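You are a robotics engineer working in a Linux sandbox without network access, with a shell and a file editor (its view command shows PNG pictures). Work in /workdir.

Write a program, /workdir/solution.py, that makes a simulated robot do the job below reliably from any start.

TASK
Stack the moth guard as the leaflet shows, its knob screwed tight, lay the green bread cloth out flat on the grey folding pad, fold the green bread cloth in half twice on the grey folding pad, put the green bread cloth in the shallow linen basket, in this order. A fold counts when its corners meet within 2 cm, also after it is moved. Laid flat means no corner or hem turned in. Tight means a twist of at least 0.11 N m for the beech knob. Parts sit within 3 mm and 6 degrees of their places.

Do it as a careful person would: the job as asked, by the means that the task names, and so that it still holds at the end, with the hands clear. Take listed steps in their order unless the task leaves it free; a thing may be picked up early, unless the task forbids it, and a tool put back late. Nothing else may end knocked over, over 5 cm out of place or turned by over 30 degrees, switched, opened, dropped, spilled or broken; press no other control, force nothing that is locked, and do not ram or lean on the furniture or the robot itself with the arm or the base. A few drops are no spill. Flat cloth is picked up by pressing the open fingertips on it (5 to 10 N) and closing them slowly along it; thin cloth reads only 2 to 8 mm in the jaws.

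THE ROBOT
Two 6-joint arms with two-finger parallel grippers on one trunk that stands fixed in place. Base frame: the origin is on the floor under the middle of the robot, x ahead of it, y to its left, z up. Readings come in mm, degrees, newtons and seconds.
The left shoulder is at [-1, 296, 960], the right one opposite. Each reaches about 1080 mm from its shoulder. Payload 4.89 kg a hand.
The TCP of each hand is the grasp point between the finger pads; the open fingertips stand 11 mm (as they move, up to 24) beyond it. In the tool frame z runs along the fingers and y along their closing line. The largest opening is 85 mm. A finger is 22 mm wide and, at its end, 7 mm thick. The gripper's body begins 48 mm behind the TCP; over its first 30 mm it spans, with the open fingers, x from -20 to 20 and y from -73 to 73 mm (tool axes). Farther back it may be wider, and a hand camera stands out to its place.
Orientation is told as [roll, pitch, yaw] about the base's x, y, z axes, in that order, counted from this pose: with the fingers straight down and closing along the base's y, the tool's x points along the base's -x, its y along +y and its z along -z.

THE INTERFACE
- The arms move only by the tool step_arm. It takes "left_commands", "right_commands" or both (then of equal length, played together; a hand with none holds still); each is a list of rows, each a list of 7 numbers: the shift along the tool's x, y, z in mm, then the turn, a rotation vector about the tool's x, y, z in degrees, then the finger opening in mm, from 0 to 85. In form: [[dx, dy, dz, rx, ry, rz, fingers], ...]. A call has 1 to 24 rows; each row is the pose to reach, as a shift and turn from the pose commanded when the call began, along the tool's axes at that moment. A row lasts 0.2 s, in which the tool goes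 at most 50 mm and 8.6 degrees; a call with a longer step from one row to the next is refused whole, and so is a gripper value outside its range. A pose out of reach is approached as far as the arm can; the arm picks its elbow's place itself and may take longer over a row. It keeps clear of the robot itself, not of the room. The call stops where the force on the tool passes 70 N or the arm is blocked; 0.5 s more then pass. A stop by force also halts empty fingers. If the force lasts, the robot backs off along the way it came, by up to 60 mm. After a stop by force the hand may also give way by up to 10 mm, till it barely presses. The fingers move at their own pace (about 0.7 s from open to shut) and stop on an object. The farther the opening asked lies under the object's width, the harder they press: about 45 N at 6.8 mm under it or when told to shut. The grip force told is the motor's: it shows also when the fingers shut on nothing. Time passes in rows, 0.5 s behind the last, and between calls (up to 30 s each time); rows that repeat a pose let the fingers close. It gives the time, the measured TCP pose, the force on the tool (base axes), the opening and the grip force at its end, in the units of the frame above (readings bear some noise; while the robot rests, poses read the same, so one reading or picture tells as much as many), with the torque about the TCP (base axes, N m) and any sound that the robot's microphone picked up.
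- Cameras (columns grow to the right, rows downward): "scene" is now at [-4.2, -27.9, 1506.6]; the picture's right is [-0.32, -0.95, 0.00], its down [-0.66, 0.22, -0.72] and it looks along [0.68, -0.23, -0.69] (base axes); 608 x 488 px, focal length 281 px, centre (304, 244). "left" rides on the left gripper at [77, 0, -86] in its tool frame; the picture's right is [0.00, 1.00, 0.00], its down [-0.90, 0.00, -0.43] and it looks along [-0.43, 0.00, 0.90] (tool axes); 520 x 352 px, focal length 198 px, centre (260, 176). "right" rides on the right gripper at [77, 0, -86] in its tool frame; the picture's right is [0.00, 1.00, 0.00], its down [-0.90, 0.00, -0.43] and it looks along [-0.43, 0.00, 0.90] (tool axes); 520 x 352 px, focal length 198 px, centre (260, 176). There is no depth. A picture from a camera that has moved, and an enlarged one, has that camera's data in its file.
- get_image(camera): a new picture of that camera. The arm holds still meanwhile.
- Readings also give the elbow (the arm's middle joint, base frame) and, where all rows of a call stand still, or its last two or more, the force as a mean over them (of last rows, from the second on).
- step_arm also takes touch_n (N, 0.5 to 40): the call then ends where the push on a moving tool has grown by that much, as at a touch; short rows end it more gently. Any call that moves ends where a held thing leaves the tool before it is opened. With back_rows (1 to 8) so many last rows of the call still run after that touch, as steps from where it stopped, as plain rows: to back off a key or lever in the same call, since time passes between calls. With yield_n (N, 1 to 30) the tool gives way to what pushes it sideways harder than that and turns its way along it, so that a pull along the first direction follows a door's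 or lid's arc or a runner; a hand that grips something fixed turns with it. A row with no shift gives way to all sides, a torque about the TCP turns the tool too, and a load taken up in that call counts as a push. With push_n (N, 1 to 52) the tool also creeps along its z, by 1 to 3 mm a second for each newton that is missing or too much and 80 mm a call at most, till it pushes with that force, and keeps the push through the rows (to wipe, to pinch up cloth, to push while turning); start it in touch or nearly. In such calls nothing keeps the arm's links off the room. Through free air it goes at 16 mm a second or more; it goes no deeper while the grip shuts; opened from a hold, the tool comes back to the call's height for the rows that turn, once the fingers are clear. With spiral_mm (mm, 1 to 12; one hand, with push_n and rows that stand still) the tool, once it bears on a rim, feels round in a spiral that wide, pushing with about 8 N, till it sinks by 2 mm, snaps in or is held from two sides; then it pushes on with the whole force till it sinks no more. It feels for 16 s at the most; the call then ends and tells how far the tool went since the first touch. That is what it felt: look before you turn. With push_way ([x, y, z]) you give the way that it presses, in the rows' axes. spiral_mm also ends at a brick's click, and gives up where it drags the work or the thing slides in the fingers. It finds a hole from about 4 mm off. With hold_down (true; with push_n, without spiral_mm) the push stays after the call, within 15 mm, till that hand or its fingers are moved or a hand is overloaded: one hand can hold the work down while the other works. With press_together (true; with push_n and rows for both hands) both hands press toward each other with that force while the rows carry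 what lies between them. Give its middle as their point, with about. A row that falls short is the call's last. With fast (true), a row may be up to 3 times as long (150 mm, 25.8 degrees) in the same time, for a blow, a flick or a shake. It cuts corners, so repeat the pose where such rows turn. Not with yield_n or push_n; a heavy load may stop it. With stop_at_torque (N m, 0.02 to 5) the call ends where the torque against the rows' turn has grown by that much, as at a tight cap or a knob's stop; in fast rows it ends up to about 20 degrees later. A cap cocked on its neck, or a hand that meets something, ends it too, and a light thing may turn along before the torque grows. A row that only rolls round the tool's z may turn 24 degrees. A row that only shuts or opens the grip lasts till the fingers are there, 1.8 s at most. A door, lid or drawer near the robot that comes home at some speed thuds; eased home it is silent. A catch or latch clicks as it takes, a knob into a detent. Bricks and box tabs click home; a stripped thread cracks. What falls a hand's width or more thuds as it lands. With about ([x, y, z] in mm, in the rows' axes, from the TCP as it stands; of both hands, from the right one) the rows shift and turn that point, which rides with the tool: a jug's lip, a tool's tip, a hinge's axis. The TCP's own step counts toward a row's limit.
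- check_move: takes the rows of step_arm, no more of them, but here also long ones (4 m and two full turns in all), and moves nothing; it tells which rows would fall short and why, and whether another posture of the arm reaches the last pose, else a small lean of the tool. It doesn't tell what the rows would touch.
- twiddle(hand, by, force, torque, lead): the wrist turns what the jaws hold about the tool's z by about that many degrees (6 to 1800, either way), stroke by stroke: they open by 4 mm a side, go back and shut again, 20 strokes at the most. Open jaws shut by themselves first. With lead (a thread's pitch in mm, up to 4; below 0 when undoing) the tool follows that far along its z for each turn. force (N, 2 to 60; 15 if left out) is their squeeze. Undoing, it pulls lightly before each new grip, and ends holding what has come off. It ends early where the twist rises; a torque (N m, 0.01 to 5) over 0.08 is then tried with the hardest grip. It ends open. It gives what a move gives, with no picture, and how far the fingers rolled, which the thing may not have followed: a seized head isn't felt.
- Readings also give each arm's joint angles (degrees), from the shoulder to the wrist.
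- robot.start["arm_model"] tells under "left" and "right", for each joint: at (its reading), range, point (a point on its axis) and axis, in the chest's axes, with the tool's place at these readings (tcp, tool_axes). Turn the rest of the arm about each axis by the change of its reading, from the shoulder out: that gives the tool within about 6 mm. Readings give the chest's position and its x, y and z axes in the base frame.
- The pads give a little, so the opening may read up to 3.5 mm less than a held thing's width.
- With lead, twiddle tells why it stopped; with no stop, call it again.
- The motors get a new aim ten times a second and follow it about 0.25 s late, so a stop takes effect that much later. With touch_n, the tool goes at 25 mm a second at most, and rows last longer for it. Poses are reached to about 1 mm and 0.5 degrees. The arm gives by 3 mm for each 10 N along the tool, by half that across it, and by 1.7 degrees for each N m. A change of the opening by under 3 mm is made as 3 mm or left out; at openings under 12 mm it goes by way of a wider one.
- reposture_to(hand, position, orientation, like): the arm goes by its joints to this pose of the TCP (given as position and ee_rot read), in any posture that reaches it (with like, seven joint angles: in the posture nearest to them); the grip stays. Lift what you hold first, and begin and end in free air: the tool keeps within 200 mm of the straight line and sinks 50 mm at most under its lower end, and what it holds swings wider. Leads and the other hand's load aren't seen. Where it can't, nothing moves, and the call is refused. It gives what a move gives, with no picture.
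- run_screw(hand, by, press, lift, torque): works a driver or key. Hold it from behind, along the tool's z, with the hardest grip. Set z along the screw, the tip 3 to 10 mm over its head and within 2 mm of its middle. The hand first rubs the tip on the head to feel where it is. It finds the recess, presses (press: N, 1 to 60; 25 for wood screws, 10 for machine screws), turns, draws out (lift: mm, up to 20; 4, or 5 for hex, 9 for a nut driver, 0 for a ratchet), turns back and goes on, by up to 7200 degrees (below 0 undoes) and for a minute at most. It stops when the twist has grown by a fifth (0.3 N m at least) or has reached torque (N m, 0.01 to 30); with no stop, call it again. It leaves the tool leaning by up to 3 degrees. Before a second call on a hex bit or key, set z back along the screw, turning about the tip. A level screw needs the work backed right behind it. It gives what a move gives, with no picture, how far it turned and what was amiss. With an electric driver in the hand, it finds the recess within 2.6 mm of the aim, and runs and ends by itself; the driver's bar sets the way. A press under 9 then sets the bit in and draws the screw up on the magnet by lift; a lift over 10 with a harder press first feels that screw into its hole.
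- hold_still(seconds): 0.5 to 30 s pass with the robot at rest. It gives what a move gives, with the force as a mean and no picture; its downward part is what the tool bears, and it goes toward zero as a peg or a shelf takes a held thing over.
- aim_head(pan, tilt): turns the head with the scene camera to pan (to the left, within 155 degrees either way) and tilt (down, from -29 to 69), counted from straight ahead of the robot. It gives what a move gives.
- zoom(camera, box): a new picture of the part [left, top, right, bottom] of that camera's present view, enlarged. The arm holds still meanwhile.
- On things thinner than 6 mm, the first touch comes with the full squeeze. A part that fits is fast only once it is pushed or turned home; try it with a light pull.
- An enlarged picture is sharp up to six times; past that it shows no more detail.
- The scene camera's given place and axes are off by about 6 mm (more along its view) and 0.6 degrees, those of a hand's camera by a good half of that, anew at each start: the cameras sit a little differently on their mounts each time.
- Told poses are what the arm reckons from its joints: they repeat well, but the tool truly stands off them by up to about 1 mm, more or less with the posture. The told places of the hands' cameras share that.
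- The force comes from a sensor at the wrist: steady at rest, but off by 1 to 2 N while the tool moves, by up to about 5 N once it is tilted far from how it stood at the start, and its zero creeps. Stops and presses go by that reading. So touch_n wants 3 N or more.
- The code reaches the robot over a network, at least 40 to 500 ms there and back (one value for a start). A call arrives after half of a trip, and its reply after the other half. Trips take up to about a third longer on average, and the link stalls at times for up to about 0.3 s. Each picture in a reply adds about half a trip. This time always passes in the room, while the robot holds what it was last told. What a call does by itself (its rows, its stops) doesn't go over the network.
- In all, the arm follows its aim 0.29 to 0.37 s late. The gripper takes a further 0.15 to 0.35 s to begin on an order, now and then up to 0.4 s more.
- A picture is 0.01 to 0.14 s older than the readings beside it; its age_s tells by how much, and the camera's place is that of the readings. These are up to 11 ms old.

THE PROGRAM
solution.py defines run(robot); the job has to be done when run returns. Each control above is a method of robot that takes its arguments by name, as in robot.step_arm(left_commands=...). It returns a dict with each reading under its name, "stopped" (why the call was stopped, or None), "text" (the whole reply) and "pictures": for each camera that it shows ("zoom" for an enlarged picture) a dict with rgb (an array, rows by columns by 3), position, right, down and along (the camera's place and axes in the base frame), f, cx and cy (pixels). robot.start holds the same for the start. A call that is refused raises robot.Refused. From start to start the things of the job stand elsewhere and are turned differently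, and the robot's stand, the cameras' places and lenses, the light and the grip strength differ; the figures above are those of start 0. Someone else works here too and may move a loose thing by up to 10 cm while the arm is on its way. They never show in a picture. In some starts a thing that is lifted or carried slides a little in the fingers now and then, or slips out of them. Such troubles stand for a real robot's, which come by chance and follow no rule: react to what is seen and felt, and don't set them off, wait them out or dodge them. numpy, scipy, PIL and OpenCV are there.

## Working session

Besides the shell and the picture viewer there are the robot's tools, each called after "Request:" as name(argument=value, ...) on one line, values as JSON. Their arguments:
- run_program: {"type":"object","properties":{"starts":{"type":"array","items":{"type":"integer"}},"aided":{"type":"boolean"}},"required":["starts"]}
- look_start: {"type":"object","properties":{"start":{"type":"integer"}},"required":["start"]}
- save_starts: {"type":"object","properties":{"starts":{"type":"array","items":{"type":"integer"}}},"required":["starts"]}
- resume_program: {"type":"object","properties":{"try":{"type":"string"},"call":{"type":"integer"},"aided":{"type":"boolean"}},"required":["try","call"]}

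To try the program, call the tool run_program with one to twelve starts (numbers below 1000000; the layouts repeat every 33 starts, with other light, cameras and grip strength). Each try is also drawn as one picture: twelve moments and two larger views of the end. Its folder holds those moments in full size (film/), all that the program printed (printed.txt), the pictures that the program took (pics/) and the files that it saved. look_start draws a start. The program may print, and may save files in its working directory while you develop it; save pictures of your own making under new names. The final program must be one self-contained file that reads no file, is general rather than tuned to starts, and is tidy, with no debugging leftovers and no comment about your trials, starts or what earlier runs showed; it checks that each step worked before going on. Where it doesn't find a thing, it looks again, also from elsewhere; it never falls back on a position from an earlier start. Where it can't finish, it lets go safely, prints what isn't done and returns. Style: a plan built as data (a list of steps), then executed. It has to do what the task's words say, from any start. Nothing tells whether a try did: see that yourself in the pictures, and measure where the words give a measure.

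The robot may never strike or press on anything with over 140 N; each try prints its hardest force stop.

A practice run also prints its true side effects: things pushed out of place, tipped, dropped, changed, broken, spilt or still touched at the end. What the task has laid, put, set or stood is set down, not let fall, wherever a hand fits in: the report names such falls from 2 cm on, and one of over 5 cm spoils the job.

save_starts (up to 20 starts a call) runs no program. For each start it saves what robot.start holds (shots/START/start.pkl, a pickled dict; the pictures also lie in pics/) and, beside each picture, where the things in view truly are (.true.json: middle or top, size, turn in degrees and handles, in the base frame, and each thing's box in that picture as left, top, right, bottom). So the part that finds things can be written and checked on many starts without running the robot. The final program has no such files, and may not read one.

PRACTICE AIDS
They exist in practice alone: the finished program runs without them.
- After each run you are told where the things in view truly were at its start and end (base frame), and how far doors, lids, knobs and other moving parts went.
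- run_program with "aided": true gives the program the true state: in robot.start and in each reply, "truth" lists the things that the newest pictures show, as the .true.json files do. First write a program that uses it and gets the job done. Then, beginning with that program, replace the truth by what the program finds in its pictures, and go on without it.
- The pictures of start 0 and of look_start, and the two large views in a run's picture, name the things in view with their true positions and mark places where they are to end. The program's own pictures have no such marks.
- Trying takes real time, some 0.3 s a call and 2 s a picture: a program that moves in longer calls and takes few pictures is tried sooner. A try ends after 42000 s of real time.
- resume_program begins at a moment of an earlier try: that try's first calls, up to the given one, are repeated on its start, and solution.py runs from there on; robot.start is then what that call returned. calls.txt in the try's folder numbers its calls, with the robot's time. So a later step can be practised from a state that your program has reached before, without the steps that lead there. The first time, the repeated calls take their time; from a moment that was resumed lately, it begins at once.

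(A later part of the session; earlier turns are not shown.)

```bash
cd /workdir && cat src/g_fold.py src/d_outline.py
```

```text
class Folder(Spreader):
    """Folds the cloth and puts it away. Its near end is slid over the table's edge, so that the jaws get all layers."""

    TOLERANCE = {2: 18, 4: 19}
    BITE = 30.0

    def __init__(self, room):
        super().__init__(room)
        self.sizes = {}

    def dangle(self, hand, frame, place, least):
        """The least leaning row in which a hand holds the cloth at a place in a frame."""
        rows = [self.lip(hand, frame.at(*place), 0, frame.yaw, lean) for lean in range(least, 69, 4)]
        return max(rows, key=lambda row: min(6, self.body.reach[hand].margin(*row[:2])))

    def withdraw(self):
        """Opens both hands and draws their lower fingers out from under the hem."""
        ways, back = {}, -self.edge.x
        for hand, side in SIDES.items():
            p, axes = self.body.aim[hand]
            p = p + 13 * side * axes[:, 1]
            ways[hand] = [(p + shift, None, 30) for shift in (0, 0, 0, 40 * back + 6 * UP, 65 * back + 50 * UP)]
        self.body.travel(ways, pace=14)

    def double(self, quad, length, y, layers, lead):
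        """Hangs the cloth by its near end, draws its lower half onto the pad and lays the upper half back on that.
        The hands end ahead of the lower hem by a lead (x, y), since the held hem falls back when it is let go."""
        body, edge = self.body, self.edge
        width = self.offer(*quad.corners[:2], y)
        half = width / 2 - self.INSET

        def move(frame, way, wider=0.0, **options):
            body.travel({h: [self.dangle(h, frame, (x, side * (half + wider), z), self.lean[h]) for x, z in way]
                         for h, side in SIDES.items()}, **options)
            self.check_hold(*HANDS)
        self.clamp({h: y + side * half for h, side in SIDES.items()}, HANDS if layers == 1 else ["right"])
        track = Frame(edge.at(0, y), edge.yaw)
        move(track, [(10, 50)])
        move(track, [(10, 50)], 9, touch_n=3, pace=0.6)
        half = max(half, self.span() / 2 - 1)
        move(track, [(46, length - 40), (36, length + 10), (-39, length + 10), (-39, length - 100)], pace=30)
        hem = 275 - 0.655 * length
        move(track, [(56, length - 105), (190, 0.62 * length), (275, 0.48 * length), (245, 0.38 * length),
                     (hem + 110, 0.3 * length), (hem + 72, 0.2 * length)], pace=22)
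        left, right = (track.at(hem + 10, side * width / 2, layers) for side in SIDES.values())
        for way in ([(11, 58)], [(3, 34), (0, 9 + 2 * layers), (-3, 9 + 2 * layers)]):
            left, right = self.sight_end(HANDS, left, right)
            end = Frame(at_height((left + right) / 2, self.room.z), bearing(left - right) - 90)
            move(Frame(end.at(*lead), end.yaw), way, pace=14)
        self.withdraw()
        self.room.park("left")

    def misfit(self, quad, layers):
        """About how far the corners of the folded cloth are apart, from how much larger it is than it should be."""
        width, depth = self.sizes[layers]
        if layers == 2 and quad.sides[0] < quad.sides[1]:
            width, depth = depth, width
        excess = np.abs(quad.sides - [width, depth, width, depth])
        halved = np.array([width, depth]) < 0.75 * self.side
        return max(norm(excess.reshape(2, 2).max(0) * (1 + halved)), quad.blunt.max(), quad.ragged)

    def inspect(self, layers, outline=None, allowance=0):
        quad = Quad(outline or self.overview(), self.edge.yaw)
        if self.misfit(quad, layers) > self.TOLERANCE[layers] + allowance:
            raise Undone("the corners of the cloth do not meet")
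        return quad

    def fold_once(self):
        outline = self.overview()
        if self.bluntness(outline) > self.BLUNT + 1.5:
            raise Undone("the cloth does not lie flat")
        quad = Quad(outline, self.edge.yaw)
        length = quad.sides[1::2].mean()
        self.sizes[2] = quad.sides[2] + 2, length / 2 - 1
        self.double(quad, length - 3, -15, 1, (self.OVERHANG + 14, -5.5))
        self.inspect(2)

    def fold_again(self):
        """Turns the strip end-on, which may bend it until it is hung up, and doubles it."""
        edge, quad = self.edge, self.inspect(2)
        width, length = sorted(quad.sides.reshape(2, 2).mean(0))
        self.sizes[4] = width + 2, length / 2 - 2
        if quad.sides[0] > quad.sides[1]:
            self.swivel(quad.middle, edge.yaw + 95 - quad.yaw, *(edge.at(length / 2 + x, 40) for x in (-8, 6)))
            quad = self.inspect(2, allowance=18)
        self.double(quad, length - 3, 72, 2, (self.OVERHANG + 13.5 + 0.4 * (48 - self.lean["right"]), 2.5))
        self.inspect(4)

    def lay_in(self, length):
        """Sets the hanging tip of the cloth into a far corner of the basket and lays the rest down toward the near one."""
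        body, basket = self.body, self.room.basket
        floor, far = Frame(at_height(basket.centre, self.room.z + 5), basket.yaw - 45), 1.1 * basket.half
        curve = [(0, 1.22, 10), (0, 1, 10), (0.17, 0.85, 14), (0.36, 0.72, 18), (0.52, 0.52, 34), (0.66, 0.28, 42)]
        way = [((far - x * length, 0, z * length), lean) for x, z, lean in curve]
        body.travel({"right": [self.dangle("right", floor, *stop) for stop in way]}, pace=16)
        way = [((-0.56 * basket.half, 0, z), lean) for z, lean in ((45, 38), (15, 31))]
        body.travel({"right": [self.dangle("right", floor, *stop) for stop in way]}, pace=8)
        self.check_hold("right")
        p, axes = body.aim["right"]
        body.travel({"right": [(p - back * axes[:, 2], None, 18) for back in (0, 0, 0, 70)]}, pace=12)

    def stow(self):
        """Carries the folded cloth by its four corners, so that they stay together, and lays it into the basket."""
        room, body, edge = self.room, self.body, self.edge
        room.find_basket()
        quad = self.inspect(4)
        if edge.local(quad.middle)[1] < -room.pad.half:
            raise Undone("the cloth has left the pad")
        outward = quad.corners[np.argmax(quad.hems + np.roll(quad.hems, 1))] - quad.middle
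        self.swivel(quad.middle, 1.03 * wrap(edge.yaw + 180 - bearing(outward)),
                    *(edge.at(norm(outward) + x, 0) for x in (20, -self.BITE)))
        self.clamp({"right": 0}, (), self.BITE)
        length = 2 * norm(outward) - self.BITE
        way = [(edge, (10, 0, 60), 38), (edge, (85, 0, length - 20), 10), (edge, (105, 0, length + 70), 10),
               (room.basket, (-30, 0, length + 30), 10)]
        body.travel({"right": [self.dangle("right", *stop) for stop in way]}, pace=24)
        self.check_hold("right")
        room.see_basket(body.look("right"))
        self.lay_in(length)
        picture = room.view("right", at_height(room.basket.centre, room.z), 400, 190)
        room.see_basket(picture)
        quad = self.inspect(4, Outline(picture, at_height(room.basket.centre, room.z + 9)), allowance=6)
        if np.abs(room.basket.local(quad.corners)).max() > room.basket.half:
            raise Undone("the cloth lies over the basket's rim")
        room.park(*HANDS)


# ---------------------------------------------------------------- seeing the cloth

class Corner:
    """A true corner of the cloth with the hems that leave it, anticlockwise (+1) and clockwise (-1)."""

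    def __init__(self, tip, hems):
        self.tip, self.hems = tip, hems
        self.way = {s: unit(h[min(len(h) - 1, 22)] - tip) for s, h in hems.items()}
        self.inward = unit(self.way[1] + self.way[-1])
        self.length = {s: 2.0 * (len(h) - 1) for s, h in hems.items()}


class Outline:
    """The cloth from above: its rim every 2 mm, which parts of that are hem, and its true corners."""

    def __init__(self, picture, centre):
        plan = self.plan = Plan(picture, centre, 340)
        light, over_red, over_blue = log_colours(plan.rgb)
        green = over_red + 0.45 * over_blue
        middle = plan.seen & (np.abs(plan.xy - centre[:2]).max(-1) < 215)
        plain = np.percentile(green[plan.seen], 35)
        tinted = green[middle & (green > plain + 0.14)]
        full = np.median(tinted) if tinted.size > 500 else plain + 0.3
        self.green = (green - plain) / (full - plain)
        self.light = light
        core = opened(self.green > 0.7, 4) & plan.seen
        yellow = over_red < (np.median(over_red[core]) - 0.35 if core.any() else 0)
        dyed = opened((self.green > 0.45) & ~yellow & plan.seen, 1)
        dyed = ndimage.binary_propagation(core, mask=closed(dyed, 9)) & dyed
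        self.mask = ndimage.binary_fill_holes(largest(closed(dyed, 13)))
        self.area = float(self.mask.sum())
        self.corners = []
        if self.area < 3000:
            return
        self.whole = not (ndimage.binary_dilation(self.mask, iterations=3) & ~plan.seen).any()
        self.middle = plan.xy[self.mask].mean(0)
        self.stripes = self.mask & opened(self.green < 0.4, 2)
        self.rim = self._trace()
        self.hem = self._hem_contrast()
        self.corners = self._find_corners()

    def _trace(self):
        found, _ = cv2.findContours(self.mask.astype(np.uint8), cv2.RETR_EXTERNAL, cv2.CHAIN_APPROX_NONE)
        rim = found[0][:, 0].astype(float)
        if cv2.contourArea(found[0], True) < 0:
            rim = rim[::-1]
        rim = ndimage.gaussian_filter1d(rim, 1.5, axis=0, mode="wrap")
        loop = np.vstack([rim, rim[:1]])
        run = np.r_[0, np.cumsum(np.linalg.norm(np.diff(loop, axis=0), axis=1))]
        marks = np.linspace(0, run[-1], int(run[-1] / 2), endpoint=False)
        return np.stack([np.interp(marks, run, loop[:, k]) for k in (0, 1)], -1) + self.plan.origin

    def _hem_contrast(self):
        """How plainly the stitched line of a hem runs beside each point of the rim."""
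        smooth = ndimage.gaussian_filter1d(self.rim, 2.0, axis=0, mode="wrap")
        ahead = np.roll(smooth, -2, 0) - np.roll(smooth, 2, 0)
        inward = left_of(ahead) / np.maximum(np.linalg.norm(ahead, axis=1, keepdims=True), 1e-6)
        depths = np.arange(2.0, 18.1, 0.5)
        strip = sample(self.light, smooth[:, None] + inward[:, None] * depths[:, None] - self.plan.origin)
        line = np.minimum(strip[:, :-14], strip[:, 14:]) - strip[:, 7:-7]
        line = ndimage.median_filter(ndimage.maximum_filter1d(line, 3, axis=1), (9, 1), mode="wrap")
        return line.max(1)

    def _find_corners(self):
        rim, count = self.rim, len(self.rim)
        ahead, behind = np.roll(rim, -12, 0) - np.roll(rim, -2, 0), np.roll(rim, 2, 0) - np.roll(rim, 12, 0)
        bend = np.degrees(np.arctan2((left_of(behind) * ahead).sum(1), (behind * ahead).sum(1)))
        jut = np.linalg.norm(rim - (np.roll(rim, 6, 0) + np.roll(rim, -6, 0)) / 2, axis=1) * np.sign(bend)
        peaks = np.flatnonzero((jut == ndimage.maximum_filter1d(jut, 15, mode="wrap")) & (bend > 58) & (bend < 122))
        kinks = (np.abs(bend) > 33) & (np.abs(jut) == ndimage.maximum_filter1d(np.abs(jut), 9, mode="wrap"))
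        hemmed = self.hem > 0.035
        lost = ~ndimage.minimum_filter1d(ndimage.maximum_filter1d(hemmed, 13, mode="wrap"), 13, mode="wrap")
        corners = []
        for peak in peaks:
            hems = {}
            for sense in (1, -1):
                order = (peak + sense * np.arange(min(count - 1, 190))) % count
                stops = np.flatnonzero((kinks | lost)[order[8:]])
                end = 8 + stops[0] if len(stops) else len(order) - 1
                near = np.flatnonzero(kinks[order[end:end + 8]])
                end += near[0] if len(near) else 0
                if end >= 16 and hemmed[order[7:16]].mean() > 0.6:
                    hems[sense] = rim[order[:end + 1]]
            if len(hems) == 2:
                corner = Corner(rim[peak], hems)
                spot = np.linalg.norm(self.plan.xy - corner.tip - 52 * corner.inward, axis=-1) < 36
                if self.stripes[spot].mean() > 0.06:
                    corners.append(corner)
        return corners


class Quad:
    """Four straight sides fitted to an outline. Seen toward a bearing, its corners are listed anticlockwise
    from the near left one, and its sides from the near one."""

    def __init__(self, outline, toward):
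        rim = outline.rim
        yaw = toward + wrap(cv2.minAreaRect(rim.astype(np.float32))[2] - toward, 90)
        normals = np.array([heading(yaw + turned)[:2] for turned in (180, 270, 0, 90)])
        offsets = (rim @ normals.T).max(0)
        for _ in range(6):
            apart = rim @ normals.T - offsets
            owner = np.argmax(apart, 1)
            for k in range(4):
                weights = (owner == k) / (1 + (apart[:, k] / 4) ** 2) + 1e-9
                across = np.linalg.eigh(np.cov(rim.T, aweights=weights, bias=True))[1][:, 0]
                normals[k] = across * np.sign(across @ normals[k])
                offsets[k] = np.average(rim, 0, weights) @ normals[k]
        self.corners = np.array([at_height(np.linalg.lstsq(normals[[k - 1, k]], offsets[[k - 1, k]], rcond=None)[0],
                                           outline.plan.z) for k in range(4)])
        self.sides = np.linalg.norm(np.roll(self.corners, -1, 0) - self.corners, axis=1)
        self.middle = self.corners.mean(0)
        self.yaw = bearing(self.corners[0] - self.corners[1]) - 90
        self.skew = abs(norm(self.corners[0] - self.corners[2]) - norm(self.corners[1] - self.corners[3]))
        self.tips = np.array([at_height(self._tip(rim, corner[:2]), outline.plan.z) for corner in self.corners])
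        self.blunt = np.array([np.linalg.norm(rim - tip[:2], axis=1).min() for tip in self.tips])
        self.ragged = np.abs((rim @ normals.T - offsets).max(1)).max()
        self.hems = [((outline.hem > 0.035) & (owner == k)).sum() / (1 + (owner == k).sum()) for k in range(4)]

    @staticmethod
    def _tip(rim, corner):
        """Where the stretches of the rim on both sides of a corner would meet."""
        nearest = np.argmin(np.linalg.norm(rim - corner, axis=1))
        runs = [rim[(nearest + sense * np.arange(9, 32)) % len(rim)] for sense in (1, -1)]
        normals = [np.linalg.eigh(np.cov(run.T))[1][:, 0] for run in runs]
        return corner + np.linalg.lstsq(normals, [n @ (run.mean(0) - corner) for n, run in zip(normals, runs)], 0.2)[0]


def cloth_edge(picture, start, end, outward, within):
    """How far outward of a line on the table the cloth's edge runs."""
    offsets = np.arange(-within, within, 0.5)
    pixels = picture.pixel(np.linspace(start, end, 25)[:, None] + offsets[:, None] * outward)
    seen = sample(np.pad(picture.free, 1).astype(float), pixels + 1) > 0.99
    green = np.where(seen, sample(tint(picture.rgb, "green"), pixels), np.nan)[:, seen.any(0)]
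    if green.shape[1] > 20:
        green = np.nanpercentile(green, 65, axis=0)
        dyed = ndimage.binary_opening(green > np.percentile(green, 93) - 0.17, iterations=3)
        if dyed.any() and not dyed[-8:].any():
            return offsets[seen.any(0)][dyed].max()
    raise Miss("the edge of the cloth is not where it should be")


def near_corner(picture, guess, yaw, side):
    """Where the cloth's near corner on a side lies, seen toward a bearing."""
    ahead, outward = heading(yaw), side * heading(yaw + 90)
    for first, last, within in ((20, 70, 45), (6, 30, 16)):
        guess = guess + outward * cloth_edge(picture, guess + first * ahead, guess + last * ahead, outward, within)
        guess = guess - ahead * cloth_edge(picture, guess - 5 * outward, guess - 0.8 * last * outward, -ahead, within)
    return guess


def silhouette(picture):
    """The pixels that show the hanging cloth."""
    green, over_red = tint(picture.rgb, "green"), log_colours(picture.rgb)[1]
    plain, full = np.percentile(green[picture.free], (50, 96))
    dyed = (green > plain + max(0.11, 0.42 * (full - plain))) & (over_red > np.median(over_red[picture.free]) + 0.04)
    dyed = opened(dyed & picture.free, 1)
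    linked = cv2.dilate(dyed.astype(np.uint8), disc(12))
    return closed(dyed & ndimage.binary_propagation(opened(closed(dyed, 3), 12), mask=linked), 11)


def lowest_tip(pictures, grip, floor):
    """The lowest tip of the cloth that hangs under a grip, or None. One of the pictures may miss it edge-on."""
    gaps = [cv2.distanceTransform((~np.pad(silhouette(p), 200)).astype(np.uint8), cv2.DIST_L2, 5) / p.f for p in pictures]
    upward = UP + 0.15 * unit(at_height(grip - pictures[-1].position, 0))
    low, high = at_height(grip - 150, floor), grip + [150, 150, -70]
    for cell in (4.0, 1.0):
        points = np.stack(np.meshgrid(*(np.arange(a, b, cell) for a, b in zip(low, high))), -1).reshape(-1, 3)
        apart = np.sort([sample(gap, picture.pixel(points) + 200) * np.linalg.norm(points - picture.position, axis=1)
                         for picture, gap in zip(pictures, gaps)], axis=0)
        astray = np.maximum(0, apart[1] - cell) + np.maximum(0, apart[2] - 28)
        best = np.argmin(points @ upward + 0.7 * apart.sum(0) + 3 * astray)
        low, high = points[best] - 14, points[best] + 14
    return points[best] if astray[best] < 10 else None


def sheet_length(picture, left, right):
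    """How far a cloth hangs down from two grips, or None if it does not hang open under both."""
    across, down = np.meshgrid(np.arange(-220, 221, 4.0), np.arange(0, 430, 4.0))
    points = (left + right) / 2 + across[..., None] * unit(right - left) - down[..., None] * UP
    green = sample(blurred(tint(picture.rgb, "green"), 1.5), picture.pixel(points))
    plain, full = np.median(green[down > 370]), np.percentile(green[(np.abs(across) < 90) & (np.abs(down - 70) < 35)], 60)
    cloth = largest(closed(opened(green > plain + max(0.1, (full - plain) / 2), 1), 6))
    columns = [np.abs(across - 95 * side) < 28 for side in (1, -1)]
    if min(cloth[column & (np.abs(down - 215) < 35)].mean() for column in columns) > 0.3:
        return np.clip(max(down[cloth & column].max() for column in columns), 270, 350)
    return None
```

```bash
cd /workdir && cat src/e_guard.py
```

```text
# ---------------------------------------------------------------- the moth guard

Kind = namedtuple("Kind", "name colour radius height")
FOOT = Kind("foot", "grey", 32.4, 14.7)
RING = Kind("cedar ring", "red", 24.1, 13.1)
CAPSULE = Kind("lavender capsule", "purple", 20.1, 21.0)
KNOB = Kind("beech knob", None, 14.2, 23.5)
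KNOB_PROFILE = np.array([(-11.75, 10.3), (-6.5, 10.3), (-3.5, 14.2), (9.0, 13.4), (11.75, 11.5)])
KNOB_TIPPED = 72
Part = namedtuple("Part", "kind centre score")


class Guard:
    """Builds the moth guard with the left hand. The kinds give proportions; the scale is measured."""

    LEANING = [(yaw, -50, 0) for yaw in range(50, 250, 5)]
    BOARD = 9.0
    PITCH = 1.0
    TWIST = 0.18

    def __init__(self, room, order):
        self.room, self.body = room, room.body
        self.length = FOOT.height + sum(kind.height for kind in order) + 0.4 * KNOB.height
        self.scale = None
        self.rod = self.base = self.top = None
        self.stacked, self.loose, self.parked, self.spots, self.tried = [], [], [], [], []
        self.grip = None
        self.capped = False

    @property
    def tip(self):
        return self.base + self.scale * self.length

    def circles(self, picture, kind, near, within, cell, slack=0.08):
        scales = (0.88, 1.24) if self.scale is None else (self.scale * (1 - slack), self.scale * (1 + slack))
        return round_things(picture, near, within, cell, [kind.radius * s for s in scales], kind.colour)

    def scan(self, shift=(0, 0)):
        """Looks over the table beside the pad for the rod and the loose parts; gives the picture."""
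        room = self.room
        middle = room.pad.at(shift[0] - 40, room.pad.half + 125 + shift[1], self.BOARD + 11)
        picture = room.view("left", middle, 420, 235)
        if self.scale is None:
            sizes = [radius / kind.radius for kind in (RING, CAPSULE)
                     for score, _, radius in self.circles(picture, kind, middle, 240, 1.0) if score > 0.55]
            if not sizes:
                raise Miss("the parts of the moth guard are not in sight")
            self.scale = float(np.median(sizes))
            self.base = room.z + self.BOARD
            self.top = self.base + self.scale * FOOT.height
        if shift == (0, 0) or self.rod is None:
            self.find_stack(picture, middle)
        self.loose = []
        for kind in (RING, CAPSULE, KNOB):
            for score, centre, _ in self.circles(picture, kind, middle, 290, 1.4):
                taken = any(norm(centre - other.centre) < self.scale * other.kind.radius + 12 for other in self.loose)
                behind = room.pad.local(centre)[0] > room.pad.half - 40 and room.pad.local(centre)[1] < 330
                if score > (0.36 if kind is KNOB else 0.45) and not (taken or behind or self.on_stack(picture, centre)):
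                    self.loose.append(Part(kind, centre, score))
        self.list_posts()
        return picture

    def find_stack(self, picture, middle):
        """The rod stands where the foot and the topmost part are seen one above the other."""
        feet = tops = self.circles(picture, FOOT, at_height(middle, self.base + 11), 250, 1.4)
        if self.stacked:
            tops = self.circles(picture, self.stacked[-1], at_height(middle, self.top - 3), 250, 1.4, 0.04)
            tops.append((0.2 + sum(score for score, centre, _ in tops if norm((centre - self.rod)[:2]) < 9), self.rod, 0))
        totals = [score + sum(foot[0] for foot in feet if norm((foot[1] - centre)[:2]) < 20) for score, centre, _ in tops]
        if max(totals, default=0) < 0.6:
            raise Miss("the foot of the moth guard is not in sight")
        self.rod = at_height(tops[np.argmax(totals)][1], 0)

    def on_stack(self, picture, centre):
        sight = (centre - picture.position) / (centre - picture.position)[2]
        return any(norm((centre + (z - centre[2]) * sight - self.rod)[:2]) < 31 * self.scale
                   for z in np.linspace(self.base, self.top, 12))

    def list_posts(self, without=None):
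        self.room.posts["guard"] = [(*self.rod[:2], self.base + FOOT.height * self.scale, FOOT.radius * self.scale),
                                    (*self.rod[:2], self.top, RING.radius * self.scale), (*self.rod[:2], self.tip, 5)]
        self.room.posts["parts"] = [
            (*part.centre[:2], self.room.z + self.BOARD + part.kind.height * self.scale, part.kind.radius * self.scale)
            for part in self.loose + self.parked
            if part.score > 0.45 and (without is None or norm((part.centre - without)[:2]) > 20)]

    def search(self, kind):
        """Yields places where a loose part of a kind seems to lie, looking farther round as needed."""
        for shift in ((0, 0), (-40, -300), (60, 40), (-60, 200), (-40, -480)):
            self.scan(shift)
            found = [part for part in self.loose if part.kind is kind]
            if kind is not KNOB:
                middle = np.mean([part.centre for part in self.loose if part.score > 0.45] + [self.rod], 0)
                found.sort(key=lambda part: norm((part.centre - middle)[:2]) if not self.stacked else part.centre[0])
            found.sort(key=lambda part: (part.score < 0.58) + sum(norm(part.centre - p) < 20 for p in self.tried))
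            for part in found[:3]:
                self.tried.append(part.centre)
                self.list_posts(without=part.centre)
                yield at_height(part.centre, self.room.z + self.BOARD)
        raise Miss(f"no loose {kind.name} is in sight")

    def grip_pose(self, kind, bottom, yaw, lean, rise):
        """The pose at which the lowest corners of the pads are beside a part's axis, so far above its bottom."""
        axes = tool_axes(yaw, lean)
        corner = np.array([11 * np.sign(lean), 0, finger_length(2 * kind.radius * self.scale)])
        inset = 11 * np.clip(1 - abs(lean) / 45, 0, 1) * np.sign(lean) * heading(yaw)
        return bottom + rise * UP - axes @ corner - inset, axes

    def easiest(self, kind, bottom, options, ignore=()):
        """Of some (yaw, lean, drawback), the yaw and lean that come down to a part best, and how easy that is."""
        room, rated = self.room, []
        for yaw, lean, drawback in options:
            poses = [self.grip_pose(kind, bottom, yaw, lean, rise) for rise in np.linspace(2, room.z + 205 - bottom[2], 5)]
            ease = room.ease("left", poses, 2 * kind.radius * self.scale + 14, ignore)
            merit = min(ease, 7) - drawback - room.twist("left", poses[0]) / 120 - abs(lean) / 40 + random.random()
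            rated.append((merit, yaw, lean, ease))
        return max(rated)[1:]

    def look_at(self, kind, bottom, yaw, lean):
        """A picture of a part from as near as the open hand may come."""
        room, reach = self.room, self.body.reach["left"]
        poses = [self.grip_pose(kind, bottom, yaw + turned, lean, rise)
                 for turned in (0, 20, -20, 45, -45) for rise in range(60, 230, 40)]
        poses = [(reach.nearest(p, axes, 8), axes) for p, axes in poses]
        room.hop("left", *max(poses, key=lambda pose: min(6, room.clearance("left", *pose, 85), 6 + 5 * reach.margin(*pose))), 85)
        return self.body.look("left", bottom + 12 * UP, kind.radius * self.scale + 26)

    def close_look(self, kind, bottom, yaw, lean):
        """The middle of a part's underside, and the way uphill if it lies across the board's edge."""
        picture, radius = self.look_at(kind, bottom, yaw, lean), kind.radius * self.scale
        found = self.circles(picture, kind, bottom + (kind.height * self.scale - 2) * UP, 20, 0.5, 0.11)
        if not found or found[0][0] < 0.45:
            raise Miss(f"the {kind.name} is not where it was")
        plan = Plan(picture, at_height(found[0][1], self.room.z + self.BOARD), radius + 20)
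        offsets = plan.xy - found[0][1][:2]
        apart = np.linalg.norm(offsets, axis=-1)
        band = plan.seen & (apart > radius + 8) & (apart < radius + 20)
        for other in self.room.posts["parts"] + self.room.posts["guard"][:1]:
            band &= np.linalg.norm(plan.xy - other[:2], axis=-1) > other[3] + 12
        yellow = blurred(tint(plan.rgb, "yellow"), 1.5)
        pale, deep = np.percentile(yellow[band], (15, 90))
        board = band & (yellow > (pale + deep) / 2)
        tilted = deep - pale > 0.13 and board.sum() < 0.58 * band.sum()
        return at_height(found[0][1], plan.z), bearing(offsets[board].mean(0)) if tilted else None

    def grasp(self, kind, bottom, yaw, lean, rise, feel=True):
        """Lowers the open fingers round a part, feeling for what it lies on, and shuts them; gives that height."""
        body, width = self.body, 2 * kind.radius * self.scale
        p, axes = self.grip_pose(kind, bottom, yaw, lean, 0)
        above = p + (kind.height * self.scale + 12) * UP
        body.travel({"left": [(at_height(p, body.aim["left"][0][2]), axes, None), (None, None, width + 14), (above, None, None)]})
        if feel:
            body.travel({"left": [(p + 5 * UP, None, None)] + [(p - z * UP, None, None) for z in range(-3, 18, 2)]},
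                        touch_n=3)
            spread = (finger_length(width) - finger_length(width + 14)) * math.cos(math.radians(lean))
            felt = body.pose("left")[0][2] - p[2] + spread
            if felt > 4.5:
                raise Miss(f"a finger came down on something beside the {kind.name}")
            p, bottom = p + felt * UP, bottom + felt * UP
        if body.go("left", p + rise * UP, axes, touch_n=None if feel else 4)["stopped"]:
            raise Miss(f"a finger came down on the {kind.name}")
        body.go("left", opening=0)
        if not 0.72 * width < body.width("left") < width + 5:
            raise Miss(f"the {kind.name} is not in the jaws")
        self.grip = kind, lean, rise
        self.parked = [part for part in self.parked if norm(part.centre - bottom) > 25]
        return bottom

    @property
    def knob_yaw(self):
        return bearing(self.rod - self.body.reach["left"].base) + 75

    def from_above(self, bottom, ignore=()):
        """How easily a place is reached with the fingers straight down, also once the stack has its full height."""
        room = copy.copy(self.room)
        room.posts = {**room.posts, "stack": [(*self.rod[:2], self.tip, RING.radius * self.scale)]}
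        return room.ease("left", [(bottom + z * UP, tool_axes(self.knob_yaw + turned))
                                  for turned in (0, 45, 90) for z in (24, 225)], 50, ignore)

    def set_down(self, turns=range(0, 360, 30)):
        """Puts the held part on a level, free spot that the hand reaches with its fingers straight down, too.
        The hand's yaw is one of some turns from the way to that spot."""
        room, body, (kind, lean, rise), rated = self.room, self.body, self.grip, []
        for spot in self.spots + [room.pad.at(x, y) for x in (-175, -120, -60, 0) for y in (175, 120, 60, 0)]:
            free = min(self.from_above(spot), room.clearance("left", spot + 24 * UP, FINGERS_DOWN, 0) - 22)
            for yaw in bearing(spot - body.reach["left"].base) + np.array(turns):
                poses = [self.grip_pose(kind, spot, yaw, lean, z) for z in (rise, 100, 200)]
                merit = min(25, free) + 3 * min(6, room.ease("left", poses, 70)) - room.twist("left", poses[0]) / 120
                rated.append((merit - norm(spot - body.aim["left"][0]) / 100, spot, poses[0]))
        _, spot, (p, axes) = max(rated, key=lambda option: option[0])
        room.hop("left", p + 22 * UP, axes)
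        body.go("left", p - 8 * UP, touch_n=3, pace=2)
        body.go("left", opening=min(85, body.width("left") + 16))
        self.grip = None
        self.parked.append(Part(kind, spot, 1))
        return spot

    def shift(self, kind, bottom, along=None, tipped=0):
        """Moves a part to a free spot, gripping it across a bearing if there is room. A knob that lies tipped
        toward that bearing is set upright on the way, or else laid so that it can be."""
        def righted(yaw, lean):
            return lean + tipped * math.cos(math.radians(yaw - (along or 0)))
        options = [(yaw, lean, (0 if along is None else abs(wrap(yaw - along, 180)) / 10) + 9 * (abs(righted(yaw, lean)) > 49))
                   for yaw in (along or 0) + np.arange(0, 360, 180 if tipped else 15) for lean in range(-45, 46, 15)]
        yaw, lean, _ = self.easiest(kind, bottom, options)
        rise = 2 if tipped else 0.3 * kind.height * self.scale - 2
        self.room.hop("left", *self.grip_pose(kind, bottom, yaw, lean, 52), 2 * kind.radius * self.scale + 14)
        self.grasp(kind, bottom, yaw, lean, rise, feel=kind is KNOB)
        if abs(righted(yaw, lean)) > 49:
            return self.set_down((-90, 90))
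        self.grip = kind, righted(yaw, lean), rise
        return self.set_down()

    def take(self, kind):
        """Grips a loose ring or capsule, once it lies level and free."""
        bottom = next(self.search(kind))
        for moved in (False, True):
            yaw, lean, ease = self.easiest(kind, bottom, self.LEANING)
            bottom, uphill = self.close_look(kind, bottom, yaw, lean)
            if moved or uphill is None and ease > -3:
                break
            bottom = self.shift(kind, bottom, uphill)
        self.spots.append(self.grasp(kind, bottom, yaw, lean, 0.5 * kind.height * self.scale - 5))
        if not self.stacked:
            self.scale = (self.body.width("left") + 1.6) / (2 * kind.radius)

    def stand_knob(self):
        """The place of the knob, once it stands upright where the hand can take it from above."""
        for bottom in self.search(KNOB):
            for leeway in (8, 0, 0, 0, 0):
                picture = self.look_at(KNOB, bottom, *self.easiest(KNOB, bottom, self.LEANING)[:2])
                score, middle, axis = turned_thing(picture, bottom + 11 * UP, KNOB_PROFILE * self.scale, KNOB_TIPPED)
                light = sample(log_colours(picture.rgb, 3)[0], picture.pixel(middle + [(0, 0, 12), (0, 8, 12)]))
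                bottom = at_height(middle, bottom[2])
                if score < 0.51:
                    break
                if axis[2] < 0.9:
                    bottom = self.shift(KNOB, bottom + 4 * heading(bearing(axis)), bearing(axis), KNOB_TIPPED)
                elif light[0] < light[1] - 0.4:
                    bottom = self.shift(KNOB, bottom, self.knob_yaw, 90)
                elif self.from_above(bottom, ["parts"]) < leeway:
                    bottom = self.shift(KNOB, bottom)
                else:
                    self.tried.pop()
                    return bottom

    def sight_rod(self, poses):
        """Measures the rod's place from some poses of the hand."""
        pictures = []
        for p, axes in poses:
            self.room.hop("left", self.body.reach["left"].nearest(p, axes), axes, height=0 if pictures else 225)
            pictures.append(self.body.look("left", at_height(self.rod, self.tip - 10), 32))
        if self.capped:
            face = at_height(self.rod, self.top + 0.8 * KNOB.height * self.scale)
            seen = [circle[1] for picture in pictures for circle in self.circles(picture, KNOB, face, 14, 0.4)[:1]]
            if len(seen) < 2:
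                raise Miss("the knob is not where it was")
            self.rod = at_height(np.mean(seen, 0), 0)
            return
        if self.tip - self.top < 17:
            rod, plainness = rod_stub(pictures, at_height(self.rod, self.top + 6))
        else:
            rod, plainness = upright_rod(pictures, self.rod, (max(self.top + 2, self.tip - 45), self.tip - 5), 3 * self.scale)
        if plainness < 0.12:
            raise Miss("the rod is not where it was")
        self.rod = at_height(rod, 0)

    def ring_on_top(self):
        picture = self.scan()
        pixels = picture.pixel([at_height(self.rod, self.top + 10) + 12 * heading(way) for way in range(0, 360, 20)])
        return np.median(sample(tint(picture.rgb, "red") - tint(picture.rgb, "purple"), pixels)) > 0.23

    def stack(self, kind):
        """Gets a ring or capsule onto the stack. One that has slipped from the jaws may be there already."""
        if not self.grip or self.ring_on_top() != (kind is RING):
            self.grip = None
            self.take(kind)
            self.top = self.thread()
        self.grip = None
        self.stacked.append(kind)
        self.top += kind.height * self.scale
        self.list_posts()

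    def thread(self):
        """Carries the held part down the rod; gives the height of its seat."""
        body, (kind, lean, rise) = self.body, self.grip
        height = kind.height * self.scale
        yaw = self.easiest(kind, at_height(self.rod, self.top), self.LEANING, ["guard"])[0]
        p, axes = self.grip_pose(kind, at_height(self.rod, self.tip + 14), yaw, lean, rise)
        self.sight_rod([(p + 50 * heading(yaw) + side * heading(yaw + 90), axes) for side in (38, -38)])
        for _ in range(3):
            p = self.grip_pose(kind, at_height(self.rod, self.tip), yaw, lean, rise)[0]
            face = at_height(self.rod, self.tip + height - 1.5) + body.pose("left")[0] - p
            found = self.circles(body.look("left", face, 36), kind, face, 14, 0.4)
            if not found or found[0][0] < 0.3:
                raise Miss(f"the {kind.name} has turned in the jaws")
            p = p + face - found[0][1]
            body.travel({"left": [(p + 14 * UP, axes, None), (p + 7 * UP, None, None)]})
            depth = self.tip - self.top
            downs = [*np.arange(-5, 8, 2.0), *np.linspace(9, depth - 6, 5), *np.arange(depth - 4, depth + 13, 2.0)]
            body.travel({"left": [(p - down * UP, None, None) for down in downs]}, touch_n=4)
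            if p[2] - body.pose("left")[0][2] > 10:
                break
            body.go("left", p + 14 * UP)
            self.sight_rod([(p + 14 * UP + 50 * heading(yaw) + side * heading(yaw + 90), axes) for side in (30, -45)])
        else:
            raise Miss(f"the {kind.name} does not go onto the rod")
        if p[2] - body.pose("left")[0][2] < depth - 5:
            body.go("left", p - (depth + 10) * UP, touch_n=12, yield_n=2, pace=6)
        seat = self.tip - p[2] + body.pose("left")[0][2]
        if not -6 < seat - self.top < 8:
            raise Miss(f"the {kind.name} has not come to rest on the stack")
        body.go("left", opening=2 * RING.radius * self.scale + 16)
        body.go("left", body.aim["left"][0] + 22 * UP + 25 * heading(yaw))
        return np.clip(seat, self.top - 3, self.top + 3)

    def make_room(self):
        """Takes the left hand out of the right arm's way, with what it holds."""
        self.room.hop("left", self.room.berth("left"), tool_axes(self.knob_yaw))

    def hold_foot(self):
        """The right hand takes hold of the foot, so that it does not turn along with the knob."""
        room, body = self.room, self.body

        def pose(yaw, back=0):
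            p, axes = self.grip_pose(FOOT, at_height(self.rod, self.base) - 6 * heading(yaw), yaw, 49, 2.5)
            return p + back * (UP - heading(yaw)), axes
        yaw = max(range(-30, 91, 5), key=lambda y: min(
            15, room.ease("right", [pose(y), pose(y, 50)], 85, ["guard"])) - abs(y - 45) / 20)
        self.make_room()
        room.hop("right", *pose(yaw, 55), 85)
        if body.go("right", pose(yaw)[0], touch_n=4, pace=10)["stopped"]:
            if norm(body.pose("right")[0] - pose(yaw)[0]) > 6:
                raise Miss("the right hand met something on its way to the foot")
            body.go("right", pose(yaw)[0] + 3 * UP)
        body.go("right", opening=0)
        if abs(body.width("right") - 2 * FOOT.radius * self.scale) > 9:
            raise Miss("the foot is not in the right hand's jaws")

    def roll(self, degrees, pitch=0.0, opening=None, **options):
        """Turns the left hand about its upright axis; with an opening, it lets go for the turn and shuts after it."""
        p, axes = self.body.aim["left"]
        angles = np.linspace(0, degrees, math.ceil(abs(degrees) / 23) + 1)
        rows = [(p + angle / 360 * pitch * UP, turn(UP, angle) @ axes, opening or 0) for angle in angles]
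        return self.body.play({"left": rows + [(*rows[-1][:2], 0)] if opening else rows[1:]}, **options)

    def set_knob(self):
        """Centres the knob in the jaws by two grips across each other and sets it on the rod."""
        room, body = self.room, self.body
        rise, width = 0.25 * KNOB.height * self.scale, 2 * KNOB.radius * self.scale
        bottom, yaw = self.stand_knob(), self.knob_yaw
        room.hop("left", *self.grip_pose(KNOB, bottom, yaw + 90, 0, 50), width + 14)
        self.grasp(KNOB, bottom, yaw + 90, 0, rise)
        self.roll(-90, opening=width + 18)
        if abs(body.width("left") - width) > 3:
            raise Miss("the knob is not upright in the jaws")
        p = self.over_rod()
        body.go("left", p - 24 * UP)
        if not body.go("left", p - 42 * UP, touch_n=4, pace=1)["stopped"]:
            raise Miss("the knob has missed the rod")

    def over_rod(self):
        """Gives the left hand's place for a knob 40 mm above its seat, once the right hand holds the foot
        and has slid it within the left one's reach."""
        body, yaw = self.body, self.knob_yaw
        p, axes = self.grip_pose(KNOB, at_height(self.rod, self.top + 40), yaw, 0, 0.25 * KNOB.height * self.scale)
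        self.sight_rod([(p, tool_axes(yaw + turned)) for turned in (80, 0)])
        self.hold_foot()
        nearer = body.reach["left"].nearest(p, axes) - p
        if norm(nearer) > 1:
            body.go("right", body.aim["right"][0] + nearer, pace=3)
            self.rod = self.rod + nearer
        self.sight_rod([(p + nearer, tool_axes(yaw + turned)) for turned in (0, 80)])
        return at_height(self.rod, p[2])

    def screw_knob(self):
        """Runs the knob down the thread, tightens it and feels that it sits on the stack."""
        body, width = self.body, 2 * KNOB.radius * self.scale
        if self.capped:
            self.scan()
            body.go("left", self.over_rod() - 36 * UP)
            body.go("left", opening=0)
        else:
            self.set_knob()
        lowest = self.grip_pose(KNOB, at_height(self.rod, self.top), 0, 0, 3.5)[0][2]
        for _ in range(18):
            p = body.aim["left"][0]
            stroke = max(10, 165 + body.state["left_joint angles"][6])
            if self.roll(-stroke, self.PITCH * (p[2] > lowest), stop_at_torque=0.07)["stopped"]:
                reply = body.call("twiddle", hand="left", by=240, torque=self.TWIST, lead=self.PITCH)
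                body.aim["left"], body.opening["left"] = body.pose("left"), body.width("left")
                if "torque asked" in (reply["stopped"] or ""):
                    break
                body.go("left", p, tool_axes(body.state["left_ee_rot"][2]))
            self.roll(165 - body.state["left_joint angles"][6], opening=width + 9)
            self.capped = abs(body.width("left") - width) < 3
            if not self.capped:
                raise Miss("the knob has come off the rod")
        else:
            raise Miss("the knob does not get tight")
        self.capped = True
        crown = at_height(self.rod, self.top + KNOB.height * self.scale + finger_length(0))
        body.travel({"left": [(crown + 12 * UP, None, None), (None, None, 0)]})
        body.go("left", crown - 6 * UP, touch_n=3, pace=1.5)
        if abs(body.pose("left")[0][2] - crown[2]) > 4.5:
            raise Miss("the knob does not sit on the stack")
        self.top = self.tip + 0.6 * KNOB.height * self.scale
        self.loose = self.parked = []
        self.list_posts()
        self.let_go()

    def let_go(self):
        """Sets down what the left hand holds, frees the foot and takes both hands away."""
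        room, body = self.room, self.body
        if body.opening["left"] == 0 and (self.capped or not self.grip or body.width("left") < 8):
            body.go("left", opening=min(85, body.width("left") + 16))
        p, axes = body.aim["right"]
        if p[2] < room.z + 300:
            self.make_room()
            body.travel({"right": [(None, None, 85), (p + 12 * UP - 70 * axes[:, 2], None, None)]}, pace=14)
        room.park("right")
        if body.opening["left"] == 0:
            self.set_down()
        room.park("left")
```

```bash
cd /workdir && for s in 782 785 788 774 781 787; do echo == $s; grep -E "##|CRASH|LEFT|TIME" runs/048_start$s/log.txt | cut -c1-170; done; cat exp/log.py; cat exp/all.py
```

```text
== 782
[ 202|68|158s] ## Could not stand the knob clear of the growing stack: stopped in row 8 (left hand): the held thing left the tool; the commanded pose is now t
[ 221|77|190s] ## Could not stand the knob clear of the growing stack: a hand did not reach its place.
[ 239|85|220s] ## Could not stand the knob clear of the growing stack: a hand did not reach its place.
[ 242|86|226s] LEFT ['stand the kn']
[ 534|142|367s] ## Could not lay the cloth out flat: the lowest corner of the cloth eludes the jaws.
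[ 899|188|483s] ## Could not lay the cloth out flat: the lowest corner of the cloth eludes the jaws.
[3117|487|1314s] ## Could not lay the cloth out flat: the cloth does not come to lie flat.
[4237|636|1708s] ## Could not lay the cloth out flat: the cloth has slipped from the jaws.
[4518|689|1845s] ## Could not lay the cloth out flat: the lowest corner of the cloth eludes the jaws.
[5403|810|2172s] TIME
== 785
[ 948|220|484s] LEFT []
[1236|265|594s] ## Could not lay the cloth out flat: the lowest corner of the cloth eludes the jaws.
[4003|665|1545s] ## Could not lay the cloth out flat: the cloth does not come to lie flat.
[5403|900|2094s] TIME
== 788
[1020|218|499s] LEFT []
[1556|347|791s] ## Could not fold the cloth in half again: the corners of the cloth do not meet.
[1564|352|802s] ## Could not fold the cloth in half: the cloth does not lie flat.
[1935|417|932s] ## Could not lay the cloth out flat: the lowest corner of the cloth eludes the jaws.
[2495|484|1055s] ## Could not lay the cloth out flat: the cloth does not hang from the hand.
[2968|536|1174s] ## Could not lay the cloth out flat: the lowest corner of the cloth eludes the jaws.
[4033|704|1579s] LEFT []
== 774
[1069|258|561s] LEFT []
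[1704|398|880s] ## Could not fold the cloth in half again: stopped in row 13 (right hand): the held thing left the tool; the commanded pose is now the measured
[1763|407|904s] ## Could not fold the cloth in half again: the corners of the cloth do not meet.
[1770|412|914s] ## Could not fold the cloth in half: the cloth does not lie flat.
[2241|467|1041s] ## Could not lay the cloth out flat: the cloth has slipped from the jaws.
[3496|686|1536s] LEFT []
== 781
[1013|237|516s] LEFT []
[1962|418|918s] LEFT []
== 787
[1023|229|556s] LEFT []
[1294|273|646s] ## Could not lay the cloth out flat: the cloth does not hang from the hand.
[2004|341|787s] ## Could not lay the cloth out flat: the lowest corner of the cloth eludes the jaws.
[3165|516|1218s] LEFT []
# ---- dev logging round the real program
import os as _os, traceback as _tb
_START=int(_os.getcwd().split('start')[-1]) if 'start' in _os.getcwd() else -1
print=lambda *a:say('##',*[str(x)[:140] for x in a])
_G={}
def _wrapm(cls,name,after):
    f=getattr(cls,name)
    def g(self,*a,**k):
        r=f(self,*a,**k)
        try: after(self,r,*a)
        except Miss: raise
        except Exception as e: say('logerr',name,repr(e)[:60]) if 'truth' in _G['room'].body.state else None
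        return r
    setattr(cls,name,g)
def _near(b,name,p):
    t=truth(b,name)
    return min(t,key=lambda t:norm((np.array(t.get('centre',t.get('top')))-p)[:2])) if t else None
def _cl(self,r,kind,c,*a):
    t=_near(self.body,kind.name,c); e=None if r[0] is None else (r[0]-t['centre'])[:2]
    if e is None or norm(e)>2.5 or t['tilt']>2 or r[1] is not None: say('look',kind.name[-4:],e,'tilt',t['tilt'],r[1])
def _rod(self,r,*a):
    t=truth(self.body,'moth guard foot')[0]; say('.rod',(self.rod-t['centre'])[:2],'tip',self.tip-t['foot_top_z'][1],'tilt',t['tilt'])
def _scan(self,r,*a): say('.scan',a,self.rod[:2],' '.join(f"{p.kind.name[-4]}{p.score:.2f}" for p in self.loose))
_wrapm(Guard,'close_look',_cl); _wrapm(Guard,'sight_rod',_rod); _wrapm(Guard,'scan',_scan)
_wrapm(Guard,'grasp',lambda s,r,k,*a:say('.grasp',r[2]-s.room.z,s.body.width('left')-2*k.radius*s.scale))
_wrapm(Guard,'shift',lambda s,r,k,b,*a:say('shift',k.name[-4:],*a))
_wrapm(Guard,'stack',lambda s,r,k:say('.top',len(s.stacked),s.top-s.base,s.scale))
def _knob(s,r):
    b=s.body; zoom_at(b,'scene',b.scene,at_height(s.rod,s.top-70),150); say('GUARD done')
    k,f=truth(b,'beech knob')[0],truth(b,'moth guard foot')[0]; say('.knob',k['foot_top_z'][0]-f['foot_top_z'][1],np.array(k['centre'])-f['centre'])
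_wrapm(Guard,'screw_knob',_knob)
def _room(s,r,b): _G['room']=s
_wrapm(Room,'__init__',_room)
def _sv(s,r): say('.offset',*s.body.camera_offset.values()); say('.grey folding pad',s.pad.centre); say('.PAD',s.pad.yaw); say('.basket',s.basket.centre)
_wrapm(Room,'survey',_sv); _wrapm(Room,'sweep',lambda s,r,*a:say('.SWEEP'))
_wrapm(Room,'see_basket',lambda s,r,*a:say('.see_basket',r,s.basket.centre,s.basket.yaw,s.basket.half,s.basket.score))
_wrapm(Cloth,'feel_edge',lambda s,r:(_G.update(C=s),say('.edge',s.room.pad.local(s.edge.centre),s.edge.yaw-s.room.pad.yaw,s.room.pad.half,list(s.lean.values()))))
def T3(C):
    c=np.array(truth(C.body,'green bread cloth')[0]['own_corners']); return np.c_[C.edge.local(c),c[:,2]-C.room.z]
def snap(s,tag,z=250):
    t=truth(s.body,'green bread cloth')
    if not t: return say(tag)
    t=t[0]; c=np.array(t['own_corners'])
    say(tag,*[f"{h[0]}{np.argmin(np.linalg.norm(c-s.tip(h),axis=1))}/{np.linalg.norm(c-s.tip(h),axis=1).min():.0f}" for h in HANDS if s.body.opening[h]==0])
_wrapm(Spreader,'take_lowest',lambda s,r,*a:snap(s,f'took {s.span():.0f}',350))
_wrapm(Spreader,'stretch',lambda s,r,*a:snap(s,f'str {s.span():.0f}',250))
def _lo(s,r,*a):
    c=np.array(truth(s.body,'green bread cloth')[0]['own_corners']); say('.tip',(r-c[np.argmin(c[:,2])]).round())
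_wrapm(Spreader,'sight_lowest',_lo)
def _q(q): return (q.sides.round(),'sk%.0f bl%.0f rg%.0f'%(q.skew,q.blunt.max(),q.ragged))
def _fl(s,r,o):
    q=Quad(o,s.edge.yaw); t=truth(s.body,'green bread cloth')
    say('FLAT' if r<s.BLUNT else 'open',t[0]['lies_open'] if t else '',*((q.blunt.round(),*(_q(q)+(min(q.hems),) if r>99 else ()),'z',T3(s)[[np.argmin(np.linalg.norm(T3(s)[:,:2]-s.edge.local(c),axis=1)) for c in q.corners],2].round() if t else '') if o.area>90000 else ()))
_wrapm(Spreader,'bluntness',_fl); _wrapm(Spreader,'smooth',lambda s,r,*a:say('smooth'))
_tt=turned_thing
def turned_thing(*a):
    r=_tt(*a); say('knobfit',r[0],r[2][2]); return r
_sc=sheet_length
def sheet_length(*a):
    r=_sc(*a); say('cover %.0f'%(r or 0)); return r
def _mf(s,r,q,n):
    say('FOLD',n,'est %.0f'%r,*_q(q))
    c=T3(s); d=np.linalg.norm(c[:,None]-c,axis=-1)[np.triu_indices(4,1)]
    say('   true',np.sort(d)[:2].round() if n==2 else round(d.max()),(c-c.mean(0)*(n==4))[:,:2].round())
_wrapm(Folder,'misfit',_mf)
_wrapm(Cloth,'swivel',lambda s,r,m,a,*_:say('swivel',round(a)))
_wrapm(Spreader,'take_hem',lambda s,r,o:say('hem',r))
_wrapm(Cloth,'clamp',lambda s,r,a,*_:say('.clamp',[s.body.width(h) for h in a]))
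_nc=near_corner
def near_corner(p,guess,yaw,side):
    r=_nc(p,guess,yaw,side); C=_G['C']
    if truth(C.body,'green bread cloth'):
        d=T3(C)[:,:2]-C.edge.local(r); say('.corner',side,(C.edge.local(r)-C.edge.local(guess)).round(),d[(np.linalg.norm(d,axis=1)<40)&(T3(C)[:,2]<30)].round())
    return r
_run=run
def run(robot):
    try: _run(robot)
    except Exception: say('CRASH',_tb.format_exc()[-700:])
def _ser(v):
    if isinstance(v,np.ndarray): return f"np.array({v.tolist()})"
    if isinstance(v,Kind): return {FOOT:'FOOT',RING:'RING',CAPSULE:'CAPSULE',KNOB:'KNOB'}[v]
    if isinstance(v,Part): return "Part(%s)"%','.join(map(_ser,v))
    if isinstance(v,Frame): return f"_fr({_ser(v.centre)},{float(v.yaw)},{getattr(v,'half',0)})"
    if isinstance(v,dict): return "{%s}"%','.join(f"{k!r}:{_ser(x)}" for k,x in v.items() if k not in('room','body'))
    if isinstance(v,(list,tuple)): return "[%s]"%','.join(map(_ser,v))
    return repr(v.item() if isinstance(v,np.generic) else v)
def _fr(c,y,h):
    f=Frame(c,y); f.half=h; f.score=1; return f
_wrapm(Guard,'__init__',lambda s,r,*a:_G.update(G=s)); _wrapm(Cloth,'__init__',lambda s,r,*a:_G.update(C=s))
_c1=Body.call
def _dump(self,name,**k):
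    if 'C' in _G:
        s=_ser([vars(_G['room']),vars(_G['G']),vars(_G['C']),dict(camera_offset=self.camera_offset,opening=self.opening)])
        if s!=_G.get('last'): _G['last']=s; open('state.txt','a').write(f"{_N[0]} {s}\n")
    return _c1(self,name,**k)
Body.call=_dump
_LIMIT=5400
_c2=Body.call
def _timed(self,name,**k):
    if _time.time()-_T0>_LIMIT: raise RuntimeError('time')
    return _c2(self,name,**k)
Body.call=_timed
def _run(robot):
    room=Room(Body(robot)); plan=make_plan(room)
    for part in ([s._replace(tries=3) for s in plan[:11]],plan[11:]):
        try: say('LEFT',[s.goal[:12] for s in execute(part)][:1])
        except RuntimeError: say('TIME'); return
        except Exception: say('CRASH',_tb.format_exc()[-500:].replace('\n',' ')[-330:]); plan[3].let_go()
```

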